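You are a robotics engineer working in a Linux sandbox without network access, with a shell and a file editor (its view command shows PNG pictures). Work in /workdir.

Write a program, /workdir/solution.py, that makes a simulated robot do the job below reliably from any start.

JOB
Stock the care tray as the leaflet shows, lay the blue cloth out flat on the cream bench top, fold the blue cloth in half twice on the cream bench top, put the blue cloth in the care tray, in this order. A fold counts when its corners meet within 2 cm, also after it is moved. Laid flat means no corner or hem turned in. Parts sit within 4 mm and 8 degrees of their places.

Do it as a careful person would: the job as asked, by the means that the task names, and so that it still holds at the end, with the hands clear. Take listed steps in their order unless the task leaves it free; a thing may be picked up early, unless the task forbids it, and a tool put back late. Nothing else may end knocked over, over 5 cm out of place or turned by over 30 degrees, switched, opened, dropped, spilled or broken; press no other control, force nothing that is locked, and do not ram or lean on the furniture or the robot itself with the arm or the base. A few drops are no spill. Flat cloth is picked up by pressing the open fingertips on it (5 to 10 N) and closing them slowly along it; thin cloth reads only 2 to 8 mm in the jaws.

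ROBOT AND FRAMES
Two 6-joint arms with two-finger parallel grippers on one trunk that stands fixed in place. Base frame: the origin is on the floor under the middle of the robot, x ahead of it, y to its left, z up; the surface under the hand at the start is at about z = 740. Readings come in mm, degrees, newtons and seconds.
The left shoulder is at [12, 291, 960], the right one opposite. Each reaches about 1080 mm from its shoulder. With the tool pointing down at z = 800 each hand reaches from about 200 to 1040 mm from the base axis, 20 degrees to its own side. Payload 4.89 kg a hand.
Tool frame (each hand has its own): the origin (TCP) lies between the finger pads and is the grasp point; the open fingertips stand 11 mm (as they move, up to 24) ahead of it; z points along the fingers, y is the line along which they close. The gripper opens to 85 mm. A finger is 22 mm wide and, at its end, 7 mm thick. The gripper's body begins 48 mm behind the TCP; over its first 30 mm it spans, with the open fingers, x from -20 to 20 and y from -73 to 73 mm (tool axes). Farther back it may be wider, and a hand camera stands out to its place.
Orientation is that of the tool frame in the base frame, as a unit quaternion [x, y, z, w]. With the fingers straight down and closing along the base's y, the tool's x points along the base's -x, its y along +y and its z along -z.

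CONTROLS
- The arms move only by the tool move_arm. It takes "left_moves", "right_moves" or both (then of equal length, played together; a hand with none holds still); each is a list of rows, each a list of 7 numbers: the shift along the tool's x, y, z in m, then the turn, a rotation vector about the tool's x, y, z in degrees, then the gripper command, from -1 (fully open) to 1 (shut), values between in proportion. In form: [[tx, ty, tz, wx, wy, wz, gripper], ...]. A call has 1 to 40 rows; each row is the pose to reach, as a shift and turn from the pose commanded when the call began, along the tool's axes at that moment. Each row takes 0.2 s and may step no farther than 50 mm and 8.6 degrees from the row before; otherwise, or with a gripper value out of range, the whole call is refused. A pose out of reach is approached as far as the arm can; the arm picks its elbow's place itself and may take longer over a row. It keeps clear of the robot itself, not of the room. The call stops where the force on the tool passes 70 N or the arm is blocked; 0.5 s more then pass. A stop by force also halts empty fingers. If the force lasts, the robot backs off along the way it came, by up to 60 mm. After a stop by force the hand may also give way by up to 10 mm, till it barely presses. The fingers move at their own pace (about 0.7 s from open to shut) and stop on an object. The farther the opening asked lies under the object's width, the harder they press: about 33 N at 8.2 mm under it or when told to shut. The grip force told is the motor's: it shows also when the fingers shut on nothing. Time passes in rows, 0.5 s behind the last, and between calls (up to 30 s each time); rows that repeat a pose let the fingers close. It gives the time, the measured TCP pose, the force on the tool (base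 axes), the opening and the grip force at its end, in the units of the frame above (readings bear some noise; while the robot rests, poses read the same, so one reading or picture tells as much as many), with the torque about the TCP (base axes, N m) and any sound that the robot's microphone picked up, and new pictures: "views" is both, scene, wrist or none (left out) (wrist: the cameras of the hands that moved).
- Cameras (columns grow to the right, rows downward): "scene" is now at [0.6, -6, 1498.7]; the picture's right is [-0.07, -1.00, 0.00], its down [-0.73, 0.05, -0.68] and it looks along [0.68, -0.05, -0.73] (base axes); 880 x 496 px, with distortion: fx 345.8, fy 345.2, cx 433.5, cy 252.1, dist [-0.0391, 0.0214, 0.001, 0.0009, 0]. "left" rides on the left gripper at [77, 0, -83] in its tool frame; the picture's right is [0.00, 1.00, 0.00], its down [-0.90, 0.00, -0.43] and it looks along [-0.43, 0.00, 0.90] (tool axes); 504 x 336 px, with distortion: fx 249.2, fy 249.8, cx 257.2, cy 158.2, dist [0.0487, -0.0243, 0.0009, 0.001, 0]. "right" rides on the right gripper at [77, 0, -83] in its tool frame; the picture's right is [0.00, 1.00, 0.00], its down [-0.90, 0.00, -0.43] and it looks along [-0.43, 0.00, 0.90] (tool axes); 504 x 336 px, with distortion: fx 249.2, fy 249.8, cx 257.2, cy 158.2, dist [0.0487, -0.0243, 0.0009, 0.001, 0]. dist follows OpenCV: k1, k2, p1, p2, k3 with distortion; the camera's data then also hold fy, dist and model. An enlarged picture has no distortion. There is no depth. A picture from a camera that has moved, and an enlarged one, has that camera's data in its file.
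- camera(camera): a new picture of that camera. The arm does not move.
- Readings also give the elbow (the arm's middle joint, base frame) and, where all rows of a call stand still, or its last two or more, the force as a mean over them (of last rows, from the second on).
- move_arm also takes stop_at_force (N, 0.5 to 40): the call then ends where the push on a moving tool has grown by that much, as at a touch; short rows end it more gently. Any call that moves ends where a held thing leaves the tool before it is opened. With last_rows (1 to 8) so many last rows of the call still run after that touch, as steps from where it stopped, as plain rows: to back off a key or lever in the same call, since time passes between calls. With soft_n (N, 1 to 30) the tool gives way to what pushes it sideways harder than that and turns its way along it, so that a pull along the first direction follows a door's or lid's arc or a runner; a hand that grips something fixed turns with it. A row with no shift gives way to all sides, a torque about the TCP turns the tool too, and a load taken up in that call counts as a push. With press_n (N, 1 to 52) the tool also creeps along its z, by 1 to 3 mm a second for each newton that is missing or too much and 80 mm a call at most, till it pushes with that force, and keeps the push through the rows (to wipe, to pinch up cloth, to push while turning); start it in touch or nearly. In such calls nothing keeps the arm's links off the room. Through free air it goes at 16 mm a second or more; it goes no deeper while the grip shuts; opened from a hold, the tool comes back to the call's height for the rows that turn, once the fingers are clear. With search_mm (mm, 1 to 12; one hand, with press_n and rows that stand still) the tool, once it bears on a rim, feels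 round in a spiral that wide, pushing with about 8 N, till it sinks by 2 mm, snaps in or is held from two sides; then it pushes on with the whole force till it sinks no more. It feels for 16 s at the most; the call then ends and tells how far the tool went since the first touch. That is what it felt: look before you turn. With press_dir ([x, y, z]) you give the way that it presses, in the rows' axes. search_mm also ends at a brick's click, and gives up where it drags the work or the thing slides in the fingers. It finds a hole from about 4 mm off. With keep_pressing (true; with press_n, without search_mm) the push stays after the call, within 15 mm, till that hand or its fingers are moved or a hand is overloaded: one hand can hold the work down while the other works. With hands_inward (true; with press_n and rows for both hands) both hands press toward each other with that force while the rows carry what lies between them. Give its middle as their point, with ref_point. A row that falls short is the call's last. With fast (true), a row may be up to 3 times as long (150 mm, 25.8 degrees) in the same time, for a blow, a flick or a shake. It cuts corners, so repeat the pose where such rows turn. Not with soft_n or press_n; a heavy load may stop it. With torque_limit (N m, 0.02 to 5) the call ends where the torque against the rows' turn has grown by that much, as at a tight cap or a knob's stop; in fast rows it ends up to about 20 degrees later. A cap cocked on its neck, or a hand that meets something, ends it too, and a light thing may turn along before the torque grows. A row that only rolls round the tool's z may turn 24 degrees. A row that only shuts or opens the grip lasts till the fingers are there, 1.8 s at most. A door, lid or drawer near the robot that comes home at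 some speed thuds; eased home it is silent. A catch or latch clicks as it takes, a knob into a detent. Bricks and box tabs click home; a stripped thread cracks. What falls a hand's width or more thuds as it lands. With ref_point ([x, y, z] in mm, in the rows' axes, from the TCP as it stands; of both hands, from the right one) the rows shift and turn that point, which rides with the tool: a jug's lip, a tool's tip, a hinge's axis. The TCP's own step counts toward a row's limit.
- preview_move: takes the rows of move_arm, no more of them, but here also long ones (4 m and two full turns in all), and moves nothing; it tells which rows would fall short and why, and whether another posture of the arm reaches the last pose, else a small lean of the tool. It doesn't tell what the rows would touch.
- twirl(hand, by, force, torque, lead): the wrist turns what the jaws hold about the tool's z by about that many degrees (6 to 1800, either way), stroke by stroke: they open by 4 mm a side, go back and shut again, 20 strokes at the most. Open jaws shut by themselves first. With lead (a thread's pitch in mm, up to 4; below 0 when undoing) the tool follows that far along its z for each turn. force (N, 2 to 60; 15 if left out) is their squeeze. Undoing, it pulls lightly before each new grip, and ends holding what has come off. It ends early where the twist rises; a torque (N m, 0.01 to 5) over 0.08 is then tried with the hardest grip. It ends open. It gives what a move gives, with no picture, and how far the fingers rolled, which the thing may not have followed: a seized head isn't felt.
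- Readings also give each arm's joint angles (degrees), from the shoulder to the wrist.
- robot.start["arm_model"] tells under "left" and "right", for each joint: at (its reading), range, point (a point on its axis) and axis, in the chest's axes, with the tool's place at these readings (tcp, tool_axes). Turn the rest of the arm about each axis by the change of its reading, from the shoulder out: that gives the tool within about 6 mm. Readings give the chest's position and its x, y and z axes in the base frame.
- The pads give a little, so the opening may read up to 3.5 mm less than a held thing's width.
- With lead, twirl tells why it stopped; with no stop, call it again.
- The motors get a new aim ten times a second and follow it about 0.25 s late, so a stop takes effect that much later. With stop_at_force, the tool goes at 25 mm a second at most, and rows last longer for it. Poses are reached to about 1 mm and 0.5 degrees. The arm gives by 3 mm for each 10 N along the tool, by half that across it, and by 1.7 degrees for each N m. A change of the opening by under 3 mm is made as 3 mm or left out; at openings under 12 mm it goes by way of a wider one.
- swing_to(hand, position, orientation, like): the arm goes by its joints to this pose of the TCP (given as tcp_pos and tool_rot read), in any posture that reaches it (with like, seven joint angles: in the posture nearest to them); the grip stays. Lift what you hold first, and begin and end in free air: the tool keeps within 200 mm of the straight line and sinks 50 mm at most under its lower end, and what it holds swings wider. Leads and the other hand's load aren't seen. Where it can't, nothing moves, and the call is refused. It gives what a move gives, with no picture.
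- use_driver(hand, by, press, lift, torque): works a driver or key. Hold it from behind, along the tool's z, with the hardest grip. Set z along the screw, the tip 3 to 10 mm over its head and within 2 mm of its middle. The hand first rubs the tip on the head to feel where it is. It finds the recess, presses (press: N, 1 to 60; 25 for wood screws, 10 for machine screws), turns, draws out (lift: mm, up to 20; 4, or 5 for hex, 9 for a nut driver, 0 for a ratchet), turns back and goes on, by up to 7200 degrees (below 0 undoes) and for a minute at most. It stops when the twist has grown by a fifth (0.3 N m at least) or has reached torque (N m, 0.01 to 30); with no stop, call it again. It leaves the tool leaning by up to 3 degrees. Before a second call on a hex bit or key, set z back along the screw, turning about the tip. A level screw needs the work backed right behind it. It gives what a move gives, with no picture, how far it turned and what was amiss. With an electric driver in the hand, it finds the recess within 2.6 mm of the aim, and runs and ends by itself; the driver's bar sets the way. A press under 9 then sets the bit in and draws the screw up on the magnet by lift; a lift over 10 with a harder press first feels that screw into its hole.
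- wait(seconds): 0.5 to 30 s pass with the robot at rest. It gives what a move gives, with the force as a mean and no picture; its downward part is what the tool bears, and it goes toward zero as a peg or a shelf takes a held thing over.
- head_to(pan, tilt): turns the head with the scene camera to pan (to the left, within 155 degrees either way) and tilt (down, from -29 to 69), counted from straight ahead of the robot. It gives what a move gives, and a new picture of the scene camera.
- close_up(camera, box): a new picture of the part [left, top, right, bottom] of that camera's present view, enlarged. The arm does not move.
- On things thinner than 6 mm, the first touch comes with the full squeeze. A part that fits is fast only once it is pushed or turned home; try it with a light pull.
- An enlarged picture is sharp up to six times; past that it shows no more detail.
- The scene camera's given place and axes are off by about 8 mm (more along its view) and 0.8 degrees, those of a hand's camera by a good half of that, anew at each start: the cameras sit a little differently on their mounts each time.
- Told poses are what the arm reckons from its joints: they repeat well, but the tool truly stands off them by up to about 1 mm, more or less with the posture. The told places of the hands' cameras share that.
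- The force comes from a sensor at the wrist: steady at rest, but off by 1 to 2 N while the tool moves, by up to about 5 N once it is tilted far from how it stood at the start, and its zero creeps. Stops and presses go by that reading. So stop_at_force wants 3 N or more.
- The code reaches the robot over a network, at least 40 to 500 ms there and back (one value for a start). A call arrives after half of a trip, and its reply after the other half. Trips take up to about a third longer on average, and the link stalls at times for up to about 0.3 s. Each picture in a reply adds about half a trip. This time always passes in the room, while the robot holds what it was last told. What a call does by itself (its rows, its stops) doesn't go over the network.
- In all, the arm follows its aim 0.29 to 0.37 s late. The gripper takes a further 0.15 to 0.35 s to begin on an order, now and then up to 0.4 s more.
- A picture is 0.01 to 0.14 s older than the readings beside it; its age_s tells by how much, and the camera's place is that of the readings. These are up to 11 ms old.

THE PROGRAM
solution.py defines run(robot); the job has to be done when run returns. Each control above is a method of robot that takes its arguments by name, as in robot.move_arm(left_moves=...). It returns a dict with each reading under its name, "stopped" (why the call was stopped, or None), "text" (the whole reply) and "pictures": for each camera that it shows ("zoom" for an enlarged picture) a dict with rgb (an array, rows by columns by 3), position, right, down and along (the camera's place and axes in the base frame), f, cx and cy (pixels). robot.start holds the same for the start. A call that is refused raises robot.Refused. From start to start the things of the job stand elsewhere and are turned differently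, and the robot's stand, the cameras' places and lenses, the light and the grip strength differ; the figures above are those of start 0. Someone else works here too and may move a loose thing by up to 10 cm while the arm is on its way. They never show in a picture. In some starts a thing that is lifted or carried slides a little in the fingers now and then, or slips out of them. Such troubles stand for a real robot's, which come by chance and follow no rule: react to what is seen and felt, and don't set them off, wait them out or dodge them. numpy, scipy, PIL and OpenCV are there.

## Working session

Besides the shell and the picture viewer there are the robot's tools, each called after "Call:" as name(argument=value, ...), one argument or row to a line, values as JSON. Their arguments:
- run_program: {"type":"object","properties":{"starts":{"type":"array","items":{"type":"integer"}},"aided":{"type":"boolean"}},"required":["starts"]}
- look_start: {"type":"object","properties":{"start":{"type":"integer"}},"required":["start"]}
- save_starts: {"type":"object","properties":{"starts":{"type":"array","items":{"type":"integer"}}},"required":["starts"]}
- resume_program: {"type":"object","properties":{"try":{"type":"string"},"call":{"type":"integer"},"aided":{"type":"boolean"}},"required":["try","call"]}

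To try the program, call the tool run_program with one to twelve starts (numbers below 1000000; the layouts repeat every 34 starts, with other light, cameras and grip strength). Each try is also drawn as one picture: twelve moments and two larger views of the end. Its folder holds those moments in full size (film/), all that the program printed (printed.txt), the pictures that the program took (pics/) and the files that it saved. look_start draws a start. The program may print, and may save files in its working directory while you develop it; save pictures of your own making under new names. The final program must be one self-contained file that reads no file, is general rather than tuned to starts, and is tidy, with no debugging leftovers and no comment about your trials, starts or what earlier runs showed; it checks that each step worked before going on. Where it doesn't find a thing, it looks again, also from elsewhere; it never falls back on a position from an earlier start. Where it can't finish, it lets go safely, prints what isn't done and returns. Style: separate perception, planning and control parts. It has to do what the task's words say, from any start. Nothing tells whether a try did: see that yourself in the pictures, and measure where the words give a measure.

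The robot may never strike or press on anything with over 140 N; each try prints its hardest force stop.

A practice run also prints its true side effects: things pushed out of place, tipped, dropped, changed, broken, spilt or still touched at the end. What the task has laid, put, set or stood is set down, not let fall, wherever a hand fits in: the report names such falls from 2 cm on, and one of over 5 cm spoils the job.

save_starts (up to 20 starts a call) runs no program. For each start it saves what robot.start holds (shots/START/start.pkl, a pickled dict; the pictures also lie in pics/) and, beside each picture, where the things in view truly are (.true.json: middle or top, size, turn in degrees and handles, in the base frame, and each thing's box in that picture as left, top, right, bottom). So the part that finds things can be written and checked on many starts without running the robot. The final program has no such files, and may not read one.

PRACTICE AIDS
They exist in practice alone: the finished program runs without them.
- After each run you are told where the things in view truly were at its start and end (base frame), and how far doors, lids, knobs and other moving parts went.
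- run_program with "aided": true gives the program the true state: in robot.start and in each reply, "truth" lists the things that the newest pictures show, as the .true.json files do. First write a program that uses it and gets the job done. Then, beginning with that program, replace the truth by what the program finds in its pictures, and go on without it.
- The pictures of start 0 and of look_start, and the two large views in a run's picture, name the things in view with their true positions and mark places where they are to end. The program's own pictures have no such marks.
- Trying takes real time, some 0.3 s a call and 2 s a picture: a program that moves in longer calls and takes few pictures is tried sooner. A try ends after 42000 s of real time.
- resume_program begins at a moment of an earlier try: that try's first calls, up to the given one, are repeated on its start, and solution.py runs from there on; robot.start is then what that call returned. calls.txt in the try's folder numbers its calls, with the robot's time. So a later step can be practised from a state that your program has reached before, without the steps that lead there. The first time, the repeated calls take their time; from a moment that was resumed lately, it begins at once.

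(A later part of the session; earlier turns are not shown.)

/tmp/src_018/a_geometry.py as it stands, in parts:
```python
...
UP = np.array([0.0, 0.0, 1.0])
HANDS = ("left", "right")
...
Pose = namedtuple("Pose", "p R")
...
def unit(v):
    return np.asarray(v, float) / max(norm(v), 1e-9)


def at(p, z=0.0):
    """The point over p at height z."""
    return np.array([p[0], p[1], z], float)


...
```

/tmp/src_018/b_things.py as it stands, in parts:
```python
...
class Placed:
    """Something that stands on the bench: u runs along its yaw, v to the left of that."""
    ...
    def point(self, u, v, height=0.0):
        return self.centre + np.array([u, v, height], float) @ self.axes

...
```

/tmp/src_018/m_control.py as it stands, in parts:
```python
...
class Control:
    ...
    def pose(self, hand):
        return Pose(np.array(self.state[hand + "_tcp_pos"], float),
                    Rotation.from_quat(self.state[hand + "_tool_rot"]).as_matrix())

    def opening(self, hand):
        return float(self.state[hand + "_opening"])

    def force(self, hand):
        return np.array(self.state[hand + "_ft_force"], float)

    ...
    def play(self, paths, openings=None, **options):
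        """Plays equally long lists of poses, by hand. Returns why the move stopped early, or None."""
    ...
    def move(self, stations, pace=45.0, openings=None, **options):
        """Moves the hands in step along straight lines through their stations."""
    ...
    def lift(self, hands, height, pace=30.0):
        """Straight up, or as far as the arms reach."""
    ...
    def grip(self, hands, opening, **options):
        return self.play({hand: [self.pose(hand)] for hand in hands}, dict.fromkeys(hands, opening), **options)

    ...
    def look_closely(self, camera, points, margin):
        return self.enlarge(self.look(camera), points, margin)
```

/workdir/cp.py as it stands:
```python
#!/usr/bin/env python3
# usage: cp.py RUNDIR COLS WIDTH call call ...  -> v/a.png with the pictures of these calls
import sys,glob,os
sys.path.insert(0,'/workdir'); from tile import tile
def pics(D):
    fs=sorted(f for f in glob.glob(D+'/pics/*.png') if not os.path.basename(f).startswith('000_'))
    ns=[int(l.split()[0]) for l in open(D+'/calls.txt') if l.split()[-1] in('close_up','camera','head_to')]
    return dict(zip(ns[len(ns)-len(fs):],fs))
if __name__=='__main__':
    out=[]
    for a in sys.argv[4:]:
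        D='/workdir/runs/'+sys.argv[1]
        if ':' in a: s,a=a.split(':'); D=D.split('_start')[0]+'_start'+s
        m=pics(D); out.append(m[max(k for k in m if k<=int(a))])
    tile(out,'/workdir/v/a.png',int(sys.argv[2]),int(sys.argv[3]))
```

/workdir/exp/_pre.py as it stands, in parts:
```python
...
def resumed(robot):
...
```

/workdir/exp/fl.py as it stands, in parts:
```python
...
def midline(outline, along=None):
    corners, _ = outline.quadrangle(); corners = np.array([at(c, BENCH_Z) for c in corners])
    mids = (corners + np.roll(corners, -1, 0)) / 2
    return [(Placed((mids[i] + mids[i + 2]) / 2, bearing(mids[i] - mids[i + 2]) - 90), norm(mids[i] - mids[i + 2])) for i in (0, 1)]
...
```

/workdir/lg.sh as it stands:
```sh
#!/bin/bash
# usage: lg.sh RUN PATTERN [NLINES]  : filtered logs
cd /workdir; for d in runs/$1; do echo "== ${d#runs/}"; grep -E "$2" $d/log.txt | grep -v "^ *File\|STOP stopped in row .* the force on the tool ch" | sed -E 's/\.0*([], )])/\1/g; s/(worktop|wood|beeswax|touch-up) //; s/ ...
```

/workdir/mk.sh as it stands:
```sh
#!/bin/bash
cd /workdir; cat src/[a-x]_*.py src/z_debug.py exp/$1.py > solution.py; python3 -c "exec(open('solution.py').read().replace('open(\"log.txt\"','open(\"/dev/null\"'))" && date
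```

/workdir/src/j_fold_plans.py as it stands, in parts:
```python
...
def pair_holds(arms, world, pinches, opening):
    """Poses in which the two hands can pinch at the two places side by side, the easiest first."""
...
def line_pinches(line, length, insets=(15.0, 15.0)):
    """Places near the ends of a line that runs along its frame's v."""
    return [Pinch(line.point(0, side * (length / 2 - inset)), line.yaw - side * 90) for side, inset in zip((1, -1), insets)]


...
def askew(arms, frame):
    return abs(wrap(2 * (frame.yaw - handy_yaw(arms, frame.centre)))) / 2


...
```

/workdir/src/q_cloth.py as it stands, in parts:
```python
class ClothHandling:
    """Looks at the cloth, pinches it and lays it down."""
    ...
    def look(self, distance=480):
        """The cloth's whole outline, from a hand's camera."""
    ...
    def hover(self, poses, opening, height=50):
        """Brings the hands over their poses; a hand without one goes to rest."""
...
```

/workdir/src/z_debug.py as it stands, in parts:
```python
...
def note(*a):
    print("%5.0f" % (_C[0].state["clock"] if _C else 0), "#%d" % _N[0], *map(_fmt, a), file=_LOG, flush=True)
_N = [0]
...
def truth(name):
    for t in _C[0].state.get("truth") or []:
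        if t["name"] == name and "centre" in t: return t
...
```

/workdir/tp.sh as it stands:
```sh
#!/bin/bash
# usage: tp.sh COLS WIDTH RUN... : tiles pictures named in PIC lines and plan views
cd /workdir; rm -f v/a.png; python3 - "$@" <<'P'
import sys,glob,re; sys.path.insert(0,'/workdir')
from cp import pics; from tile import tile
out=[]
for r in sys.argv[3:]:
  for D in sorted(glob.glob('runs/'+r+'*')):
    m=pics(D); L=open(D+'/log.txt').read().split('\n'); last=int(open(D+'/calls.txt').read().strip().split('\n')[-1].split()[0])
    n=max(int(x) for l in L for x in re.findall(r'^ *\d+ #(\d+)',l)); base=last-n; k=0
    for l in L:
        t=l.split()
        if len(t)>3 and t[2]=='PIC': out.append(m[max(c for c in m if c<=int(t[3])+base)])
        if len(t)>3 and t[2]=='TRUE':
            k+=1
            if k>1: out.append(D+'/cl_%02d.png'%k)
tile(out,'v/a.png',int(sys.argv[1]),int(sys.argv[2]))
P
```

View /workdir/v/a.png

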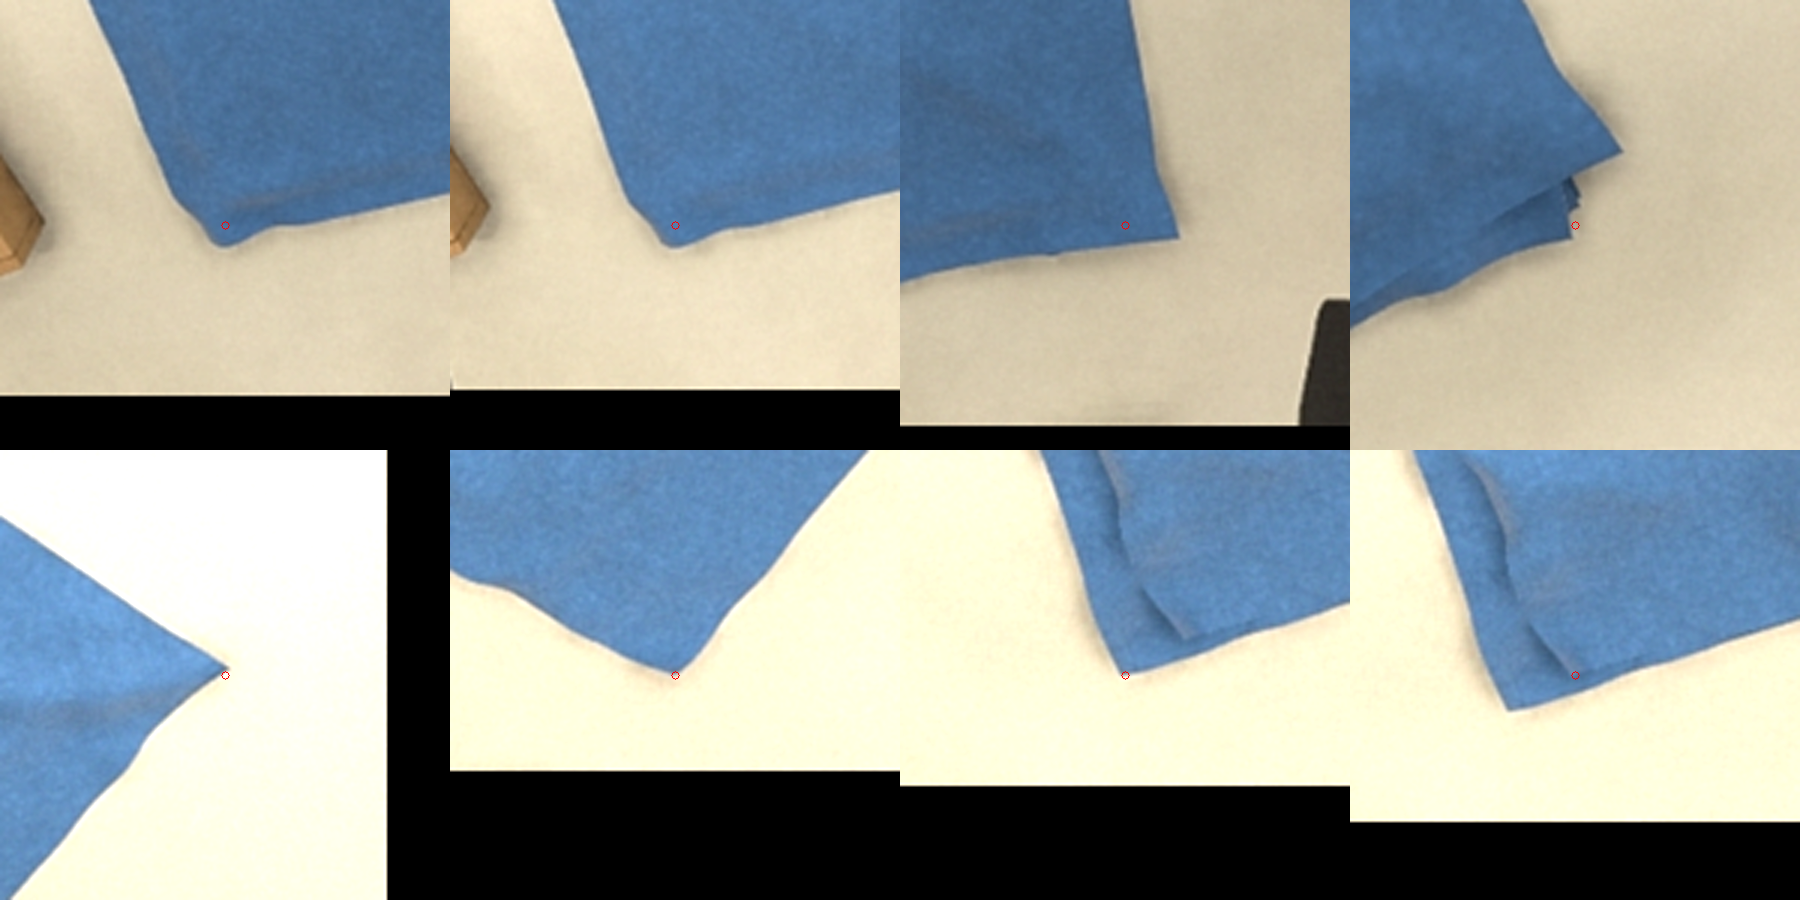

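```bash
cd /workdir && cat exp/fl.py exp/fl2.py > exp/f6.py; cat >> exp/f6.py <<'E'
def run(robot):
    try:
        control, survey = resumed(robot); sp = ClothHandling(control, survey); w = control.world; arms = sp.arms
        rd = lambda: [(control.opening(h), control.state[h + "_grip_force"]) for h in HANDS]
        for end in (8, 5, 3):
            control.grip(HANDS, 40); control.grip(HANDS, end); a = rd(); control.play({h: [control.pose(h)] * 5 for h in HANDS}); note("AIR", end, a, rd())
        for k, end in enumerate((6, 4.5, 3, 8, 0)):
            o = sp.look(); l, n = min(midline(o), key=lambda m: askew(arms, m[0])); l = Placed(l.point((0, 60, -60, 30, -30)[k], 0), l.yaw)
            hold = pair_holds(arms, w, line_pinches(l, n), 40)[0][1]
            sp.hover(hold, 40); control.move({h: [Pose(p.p + UP * 2, p.R)] for h, p in hold.items()}, 18)
            control.play({h: [control.pose(h)] * 4 for h in HANDS}, dict.fromkeys(HANDS, [40] * 3 + [end]), press_n=6); a = rd()
            control.lift(HANDS, 60, 15); b = rd(); control.play({h: [control.pose(h)] * 5 for h in HANDS}); c = rd()
            d = unit(at(control.pose("left").p - control.pose("right").p)); f0 = control.force("right") - control.force("left"); T = []
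            for _ in range(5):
                control.play({h: [Pose(control.pose(h).p + d * s * 2, control.pose(h).R)] * 3 for h, s in zip(HANDS, (1, -1))}); T.append((control.force("right") - control.force("left") - f0) @ d / 2)
            control.look_closely("left", control.pose("left").p + control.pose("left").R[:, 2] * 20, 35)
            note("PIC", _N[0], end, a, b, c, T, rd(), truth("blue cloth") and truth("blue cloth")["top_z"])
            control.move({h: [Pose(p.p + UP * 4, p.R)] for h, p in hold.items()}, 15)
            control.play({h: [control.pose(h)] * 3 for h in HANDS}, dict.fromkeys(HANDS, (end, end, 50)), press_n=5); control.lift(HANDS, 60)
    except Exception:
        note(traceback.format_exc())
E
./res.sh f6 019_start1 019_start3 019_start4 019_start6
```

```text
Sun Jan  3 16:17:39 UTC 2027
```

Call:
resume_program(
  try="019_start6",
  call=142,
  aided=true,
)

```text
start 6: the program ran to its end; ended at 304 s after 16 calls; force stops 0; side effects: none; picture: runs/040_start6/film.png
truly, at the start (base frame, mm): care tray middle [684.0, -160.0, 760.0], turned -91.0 degrees; worktop oil bottle middle [868.0, -189.0, 793.0], turned -43.0 degrees; wood soap bottle middle [795.0, -368.0, 789.0], turned -171.0 degrees; beeswax jar middle [632.0, -370.0, 766.0], turned -156.0 degrees; touch-up stick middle [781.0, -466.0, 775.0], turned -48.0 degrees; touch-up pen middle [936.0, -128.0, 776.0], turned -121.0 degrees; blue cloth middle [698.0, 180.0, 756.0], its own corners [[686.0, 300.0, 743.0], [708.0, 211.0, 741.0], [780.0, 75.0, 741.0], [709.0, 238.0, 779.0]], 24% lying open; cream bench top top [930.0, 0.0, 740.0], turned -90.0 degrees; care tray top [684.0, -114.0, 746.0], turned -91.0 degrees
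truly, at the end (base frame, mm): care tray middle [684.0, -160.0, 760.0], turned -91.0 degrees; worktop oil bottle middle [868.0, -189.0, 793.0], turned -43.0 degrees; wood soap bottle middle [795.0, -368.0, 789.0], turned -171.0 degrees; beeswax jar middle [632.0, -370.0, 766.0], turned -156.0 degrees; touch-up stick middle [781.0, -466.0, 775.0], turned -48.0 degrees; touch-up pen middle [936.0, -128.0, 776.0], turned -121.0 degrees; blue cloth middle [769.0, 243.0, 742.0], its own corners [[758.0, 37.0, 744.0], [575.0, 254.0, 745.0], [776.0, 451.0, 752.0], [956.0, 239.0, 757.0]], 94% lying open; cream bench top top [930.0, 0.0, 740.0], turned -90.0 degrees; care tray top [684.0, -114.0, 746.0], turned -91.0 degrees
```

```bash
cd /workdir; W=260 ./lg.sh '040_*' 'AIR|Error|PIC|TRUE' ; ./tp.sh 9 220 040
```

```text
== 040_start6
287 #6 AIR 8 ((8.40 0.10) (7.50 0.20)) ((8.40 0.10) (7.50 0))
292 #9 AIR 5 ((5.10 0) (5.70 0)) ((5.10 0.10) (5.70 0.10))
298 #12 AIR 3 ((2.40 0) (3.30 0)) ((2.40 0.10) (3.30 0))
303 #16 TRUE 0.94 [[758,37,744],[575,254,745],[776,451,752],[956,239,757]]
IndexError: list index out of rangeTraceback (most recent call last):
  File "<stdin>", line 14, in <module>
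  File "/workdir/tile.py", line 10, in tile
    h=max(i.shape[0] for i in ims)
ValueError: max() iterable argument is empty
```

View /workdir/v/a.png

```text
The path /workdir/v/a.png does not exist. Please provide a valid path.
```

```bash
cd /workdir && ls && wc -l src/* exp/* && cat mk.sh res.sh
```

```text
cl.py
cp.py
exp
last.sh
lg.sh
mk.sh
mont.py
p.py
pics
res.sh
runs
shots
solution.py
src
start0
tile.py
tp.sh
tr.sh
v
    92 src/a_geometry.py
   133 src/b_things.py
   125 src/c_view.py
   184 src/d_room.py
   180 src/e_items.py
   115 src/f_cloth.py
   205 src/g_arms.py
   109 src/h_grasps.py
   247 src/i_cloth_plans.py
   106 src/j_fold_plans.py
   124 src/m_control.py
   415 src/p_stock.py
   212 src/q_cloth.py
    62 src/z_debug.py
    93 exp/_all.py
    20 exp/_pre.py
    86 exp/base.py
    10 exp/c1.py
    18 exp/d1.py
    28 exp/d2.py
    26 exp/d3.py
    23 exp/d4.py
    20 exp/d5.py
    17 exp/e1.py
    24 exp/e2.py
    45 exp/e3.py
    19 exp/e4.py
    21 exp/e5.py
    15 exp/e6.py
    10 exp/e7.py
    36 exp/e8.py
    53 exp/f1.py
    47 exp/f2.py
    50 exp/f3.py
    90 exp/f4.py
    70 exp/f5.py
    73 exp/f6.py
    28 exp/fl.py
    24 exp/fl2.py
   110 exp/kin.py
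    12 exp/r1.py
    26 exp/r2.py
  3403 total
#!/bin/bash
cd /workdir; cat src/[a-x]_*.py src/z_debug.py exp/$1.py > solution.py; python3 -c "exec(open('solution.py').read().replace('open(\"log.txt\"','open(\"/dev/null\"'))" && date
#!/bin/bash
# usage: res.sh NAME RUNDIR... : build solution.py for resuming; calibrations of all given runs are embedded
cd /workdir; N=$1; shift
python3 - "$@" > exp/_pre.py <<'P'
import sys,pickle,base64
out=[]
for r in sys.argv[1:]:
    s=int(r.split('_start')[1]); cal=pickle.load(open('runs/%s/cal.pkl'%r,'rb'))
    if len(cal)>3: st=cal[3]
    else:
        st=pickle.load(open('shots/%d/start.pkl'%s,'rb')); st={'arm_model':st['arm_model'],'chest position':st['chest position'],'pictures':{'scene':{'position':st['pictures']['scene']['position']}}}
    out.append((cal[:3],st,cal[4] if len(cal)>4 else False))
print('import base64\nPRE=pickle.loads(base64.b64decode(%r))'%base64.b64encode(pickle.dumps(out)))
print('''
class Proxy:
    def __init__(self, robot, start): self._r, self.start = robot, start
    def __getattr__(self, k): return getattr(self._r, k)
def resumed(robot):
    T = robot.head_to(pan=-5, tilt=48)["truth"]
    c = [t for t in T if t["name"] == "care tray" and "centre" in t][0]
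    (mounts, refs, pl), st, stocked = min(PRE, key=lambda e: apart(e[0][2][1][0], c["centre"]) * 0.1 + abs(wrap(e[0][2][1][1] - c["yaw"])))
    world = World(); control = Control(Proxy(robot, {**robot.start, **st}), world); survey = Survey(control); _N[0] = 1
    control.mounts, survey.references = mounts, refs
    world.bench, world.tray, world.leaflet = Bench(*pl[0]), Tray(at(c["centre"], BENCH_Z), c["yaw"]), Leaflet(*pl[2])
    control.rest(); T = control.call("camera", camera="scene")["truth"]
    for k in LEAFLET_ORDER:
        t = truth(k.name)
        if stocked: world.stocked.append(k)
        elif t: world.items[k] = Item(k, at(t["centre"], BENCH_Z), UP)
    return control, survey
''')
P
cat exp/_pre.py exp/$N.py > exp/_all.py; ./mk.sh _all
```

```bash
cd /workdir && cat src/a_geometry.py src/b_things.py src/c_view.py
```

```text
"""Stock the care tray, spread the cloth, fold it twice and lay it in the tray.

Parts: geometry, knowledge of the things, perception, planning, control, steps of the job.
Lengths are in mm and angles in degrees, in the robot's base frame.
"""
import itertools
import math
from collections import namedtuple

import cv2
import numpy as np
from scipy import ndimage
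from scipy.spatial.transform import Rotation


# ======================================================================================
# Geometry
# ======================================================================================

UP = np.array([0.0, 0.0, 1.0])
HANDS = ("left", "right")
OTHER = {"left": "right", "right": "left"}
Pose = namedtuple("Pose", "p R")


class Trouble(Exception):
    """A step could not be done."""


def norm(v):
    return float(np.linalg.norm(v))


def unit(v):
    return np.asarray(v, float) / max(norm(v), 1e-9)


def at(p, z=0.0):
    """The point over p at height z."""
    return np.array([p[0], p[1], z], float)


def apart(p, q):
    """Distance as seen from above."""
    return math.hypot(p[0] - q[0], p[1] - q[1])


def heading(angle):
    return np.array([math.cos(math.radians(angle)), math.sin(math.radians(angle)), 0.0])


def bearing(v):
    return math.degrees(math.atan2(v[1], v[0]))


def wrap(angle):
    return (angle + 180.0) % 360.0 - 180.0


def cross(a, b):
    return np.array([a[1] * b[2] - a[2] * b[1], a[2] * b[0] - a[0] * b[2], a[0] * b[1] - a[1] * b[0]])


def rotation(vector):
    """Matrix of a rotation vector given in degrees."""
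    return Rotation.from_rotvec(vector, degrees=True).as_matrix()


def rotation_vector(R):
    return Rotation.from_matrix(R).as_rotvec(degrees=True)


def tool_axes(yaw, pitch=0.0):
    """Fingers down, the hand facing yaw with its camera behind; pitch swings the fingers toward yaw."""
    face, c, s = heading(yaw), math.cos(math.radians(pitch)), math.sin(math.radians(pitch))
    return np.column_stack([-c * face - s * UP, heading(yaw + 90), s * face - c * UP])


def leaned(R, toward, angle):
    """R with the fingers swung by angle toward a bearing."""
    return rotation(heading(toward - 90) * angle) @ R


def yaw_of(R):
    return bearing(R[:, 1]) - 90.0


def ring(centre, radius, count):
    """Points of a level circle and their outward directions."""
    angles = np.arange(count) * 2 * math.pi / count
    outward = np.column_stack([np.cos(angles), np.sin(angles), np.zeros(count)])
    return centre + radius * outward, outward


# ======================================================================================
# The things of the job
# ======================================================================================

# bands: (from height, to height, radius at the lower end, at the upper end, colour);
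# hole: its place in the tray; hold: height of the grasp; label: heights of the label's white field.
Kind = namedtuple("Kind", "name radius height bands hole hold label")

LEAFLET_ORDER = (
    Kind("worktop oil bottle", 20.0, 106.0,
         ((0, 77, 20, 20, "brown"), (77, 91, 20, 10, "brown"), (91, 106, 10.5, 10.5, "black")),
         (105.0, 78.0), 65.0, (30, 50)),
    Kind("wood soap bottle", 16.0, 98.0,
         ((0, 72, 16, 16, "green"), (72, 83, 16, 10, "green"), (83, 98, 10.5, 10.5, "white")),
         (105.0, 26.0), 58.0, (30, 51)),
    Kind("beeswax jar", 24.0, 52.0,
         ((0, 39, 23.5, 23.5, "gold"), (39, 52, 24, 24, "gold")), (105.0, -31.0), 51.0, (7, 23)),
    Kind("touch-up stick", 10.5, 70.0,
         ((0, 50, 10.5, 10.5, "red"), (50, 70, 10.5, 10.5, "red")), (79.0, -87.0), 60.0, None),
    Kind("touch-up pen", 7.0, 72.0,
         ((0, 52, 7, 7, "white"), (52, 72, 7, 7, "black")), (131.0, -87.0), 62.0, None),
)

LABEL_SPAN = 153
BENCH_Z = 740.0
BENCH_WIDTH, BENCH_DEPTH = 1300.0, 800.0


class Placed:
    """Something that stands on the bench: u runs along its yaw, v to the left of that."""

    def __init__(self, centre, yaw):
        self.centre, self.yaw = np.array(centre, float), float(yaw)
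        self.axes = np.array([heading(yaw), heading(yaw + 90), UP])

    def point(self, u, v, height=0.0):
        return self.centre + np.array([u, v, height], float) @ self.axes

    def local(self, points):
        return (np.asarray(points, float) - self.centre) @ self.axes.T

    def box_distance(self, points, low, high):
        """Distance from a box given in own axes; negative inside."""
        local = self.local(points)
        out = np.maximum(np.array(low) - local, local - np.array(high))
        return np.linalg.norm(np.maximum(out, 0), axis=-1) + np.minimum(out.max(-1), 0)


class Bench(Placed):
    """Placed by the middle of its front edge."""

    def inset(self, points):
        """How far the points lie inside the top's edges."""
        local = self.local(points)
        return np.minimum(np.minimum(local[..., 0], BENCH_DEPTH - local[..., 0]),
                          BENCH_WIDTH / 2 - abs(local[..., 1]))


class Leaflet(Placed):
    """Placed by the middle of its foot; it leans back toward its yaw."""
    WIDTH, LENGTH, LEAN = 420.0, 297.0, 27.0
    # Its pictures: across, up the sheet, half width, half height, and how brown they are.
    PICTURES = ((153, 190, 36, 16, 1.0), (51, 190, 36, 16, 0.5), (-51, 190, 36, 16, 0.5), (-153, 195, 48, 35, 0.55),
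                (153, 70, 48, 33, 0.5), (51, 72, 46, 30, 0.5), (-51, 70, 36, 16, 1.0), (-153, 64, 45, 33, 1.1))

    @classmethod
    def pattern(cls):
        """Points of the sheet and round it in own axes, and how brown each is."""
        across, up = np.mgrid[-250:251:12.5, -20:290:12.5].reshape(2, -1)
        brown = sum(shade * ((abs(across - v) <= width) & (abs(up - h) <= height))
                    for v, h, width, height, shade in cls.PICTURES)
        lean = math.radians(cls.LEAN)
        return np.column_stack([up * math.sin(lean), across, up * math.cos(lean)]), brown

    def distance(self, points):
        lean, local = math.radians(self.LEAN), self.local(points)
        before = local[..., 2] * math.sin(lean) - local[..., 0] * math.cos(lean)
        return np.maximum(before, self.box_distance(points, (0, -self.WIDTH / 2, -50), (200, self.WIDTH / 2, 275)))


class Tray(Placed):
    """u runs from the open compartment to the block with the holes."""
    HALF = (155.0, 112.0)
    WALL, RIM, BLOCK_TOP, FLOOR = 8.0, 40.0, 30.0, 6.0
    BLOCK_FROM, PLAY = 55.0, 1.0

    def hole(self, kind, height=BLOCK_TOP):
        return self.point(*kind.hole, height)

    def compartment(self):
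        return self.point((self.BLOCK_FROM - self.HALF[0] + self.WALL) / 2, 0, self.FLOOR)

    def footprint_distance(self, points):
        return self.box_distance(points, (-self.HALF[0], -self.HALF[1], -1e3), (*self.HALF, 1e3))

    def support(self, points):
        """Height over the bench of what lies under the points."""
        block = self.local(points)[..., 0] > self.BLOCK_FROM
        return np.where(self.footprint_distance(points) < 0, np.where(block, self.BLOCK_TOP, self.FLOOR), 0.0)

    def distance(self, points):
        (u, v), wall = self.HALF, self.WALL
        boxes = (((self.BLOCK_FROM, -v, -50), (u, v, self.BLOCK_TOP)), ((-u, -v, -50), (wall - u, v, self.RIM)),
                 ((-u, -v, -50), (self.BLOCK_FROM, wall - v, self.RIM)),
                 ((-u, v - wall, -50), (self.BLOCK_FROM, v, self.RIM)))
        return np.min([self.box_distance(points, *box) for box in boxes], 0)

    @classmethod
    def outline(cls, empty):
        """Points on the top edges in own axes, their outward directions, and which are rims of holes."""
        points, outward, rims = [], [], []
        for kind in empty:
            rim = ring(np.array([*kind.hole, cls.BLOCK_TOP]), kind.radius + cls.PLAY, 32)
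            points += list(rim[0])
            outward += list(rim[1])
            rims += [True] * 32
        (u, v), edges = cls.HALF, []
        for side in (-1, 1):
            for inset in (0, cls.WALL):
                edges.append(((25 - u, side * (v - inset), cls.RIM), (40, side * (v - inset), cls.RIM), (0, side, 0)))
            edges.append(((65, side * v, cls.BLOCK_TOP), (u - 10, side * v, cls.BLOCK_TOP), (0, side, 0)))
        edges += [((inset - u, 25 - v, cls.RIM), (inset - u, v - 25, cls.RIM), (-1, 0, 0)) for inset in (0, cls.WALL)]
        edges.append(((u, 10 - v, cls.BLOCK_TOP), (u, v - 10, cls.BLOCK_TOP), (1, 0, 0)))
        for first, last, direction in edges:
            points += list(np.linspace(first, last, 16))
            outward += [direction] * 16
            rims += [False] * 16
        return np.array(points), np.array(outward, float), np.array(rims)


CLOTH_SIDE = 290.0


# ======================================================================================
# Perception
# ======================================================================================

class View:
    """A picture with its camera. mount corrects the told camera: turn, then shift, in its own axes."""

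    def __init__(self, picture, camera, mount):
        self.camera = camera
        self.rgb = np.asarray(picture["rgb"], np.float32)
        self.told = Pose(np.array(picture["position"], float),
                         np.column_stack([picture["right"], picture["down"], picture["along"]]))
        self.focal = np.array([picture["f"], picture.get("fy", picture["f"])], float)
        self.middle = np.array([picture["cx"], picture["cy"]], float)
        self.dist = np.array(picture["dist"], float) if picture.get("dist") is not None else np.zeros(5)
        self.size = np.array(self.rgb.shape[1::-1])
        self.unhidden = np.ones(self.rgb.shape[:2], np.float32)
        self.remount(mount)

    def hide(self, spheres):
        """Marks the parts of the picture that show the robot, given as spheres."""
        for *centre, radius in spheres:
            depth = (centre - self.eye) @ self.axes[:, 2]
            if depth > max(3 * radius, 0.5 * norm(centre - self.eye)):
                size = (radius + 3) * self.focal[0] / depth
                cv2.circle(self.unhidden, tuple(int(value) for value in self.project(centre)), int(size), 0, -1)
        return self

    def remount(self, mount):
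        self.eye = self.told.p + self.told.R @ mount[3:]
        self.axes = self.told.R @ rotation(mount[:3])

    def project(self, points):
        local = (np.asarray(points, float) - self.eye) @ self.axes
        depth = np.maximum(local[..., 2], 1.0)
        x, y = local[..., 0] / depth, local[..., 1] / depth
        if self.dist.any():
            k1, k2, p1, p2, k3 = self.dist
            r = np.minimum(x * x + y * y, 3.0)
            gain = 1 + r * (k1 + r * (k2 + r * k3))
            x, y = (x * gain + 2 * p1 * x * y + p2 * (r + 2 * x * x),
                    y * gain + p1 * (r + 2 * y * y) + 2 * p2 * x * y)
        return np.stack([x, y], -1) * self.focal + self.middle

    def rays(self, pixels):
        flat = (np.asarray(pixels, float).reshape(-1, 2) - self.middle) / self.focal
        if self.dist.any():
            flat = cv2.undistortPoints(flat[:, None], np.eye(3), self.dist)[:, 0]
        return np.column_stack([flat, np.ones(len(flat))]) @ self.axes.T

    def onto(self, pixels, z):
        """Where the rays through the pixels meet the level plane at z."""
        rays = self.rays(pixels)
        return self.eye + rays * ((z - self.eye[2]) / rays[:, 2])[:, None]

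    def _read(self, layer, points, outside):
        pixels = self.project(points).astype(np.float32)
        sheet = pixels.reshape(-1, pixels.shape[-2], 2) if pixels.ndim > 1 else pixels.reshape(1, 1, 2)
        seen = cv2.remap(layer, sheet, None, cv2.INTER_LINEAR, borderValue=(outside,) * 3)
        return seen.reshape(pixels.shape[:-1] + layer.shape[2:])

    def colours(self, points):
        """Colours seen at an array of points, NaN outside the picture."""
        return self._read(self.rgb, points, np.nan)

    def shows(self, points):
        return self._read(self.unhidden, points, 0.0) > 0.5


class Plan:
    """A level grid for redrawing pictures as seen from above: rows run along x, columns along y."""

    def __init__(self, low, high, z, step):
        self.low, self.z, self.step = np.array(low[:2], float), z, step
        x, y = np.arange(low[0], high[0], step), np.arange(low[1], high[1], step)
        self.points = np.stack(np.broadcast_arrays(x[:, None], y[None, :], float(z)), -1)

    @classmethod
    def around(cls, centre, half, z, step):
        return cls(np.array(centre[:2]) - half, np.array(centre[:2]) + half, z, step)

    def place(self, cells):
        cells = np.asarray(cells, float)
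        return np.concatenate([self.low + cells * self.step, np.full(cells.shape[:-1] + (1,), self.z)], -1)

    def cell(self, points):
        return (np.asarray(points, float)[..., :2] - self.low) / self.step

    def read(self, layer, points, outside=0.0):
        cells = np.moveaxis(self.cell(points), -1, 0)
        return ndimage.map_coordinates(np.asarray(layer, np.float32), cells, order=1, cval=outside)


def tones(rgb):
    return np.log(rgb + 8.0)


def find_edges(view, points, outward, reach, brighter_outside=False):
    """The clearest change of colour within reach of each point, along its outward direction.

    Returns the pixels and the heights of the steps found there; 0 where nothing is seen."""
    pace = min(0.25, reach / 12)
    shifts = np.arange(-reach - 1.0, reach + 1.0 + pace / 2, pace)
    profile = tones(view.colours(points[:, None] + shifts[:, None] * outward[:, None]))
    slope = ndimage.gaussian_filter1d(profile, 0.45 / pace, axis=1, order=1, mode="nearest") / pace
    steps = slope.mean(2) if brighter_outside else np.sqrt((slope ** 2).mean(2))
    steps = np.nan_to_num(steps)
    rows = np.arange(len(points))
    best = np.argmax(steps * np.exp(-0.5 * (shifts / reach) ** 2), 1).clip(1, len(shifts) - 2)
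    before, peak, after = steps[rows, best - 1], steps[rows, best], steps[rows, best + 1]
    between = np.clip(0.5 * (after - before) / np.maximum(2 * peak - before - after, 1e-6), -1, 1)
    found = points + (shifts[best] + between * pace)[:, None] * outward
    return view.project(found), np.where(np.isnan(profile).any((1, 2)), 0.0, peak)


def robust_step(design, offsets, weights, trust, moved, tolerances):
    """The change of parameters that explains most of the offsets; trust holds moved plus the change near zero."""
    change = np.zeros(len(trust))
    for tolerance in tolerances:
        scale = np.sqrt(weights) / (1 + ((offsets - design @ change) / tolerance) ** 2)
        change = np.linalg.lstsq(np.vstack([design * scale[:, None], np.diag(trust)]),
                                 np.r_[offsets * scale, -moved * trust], rcond=None)[0]
    return change
```

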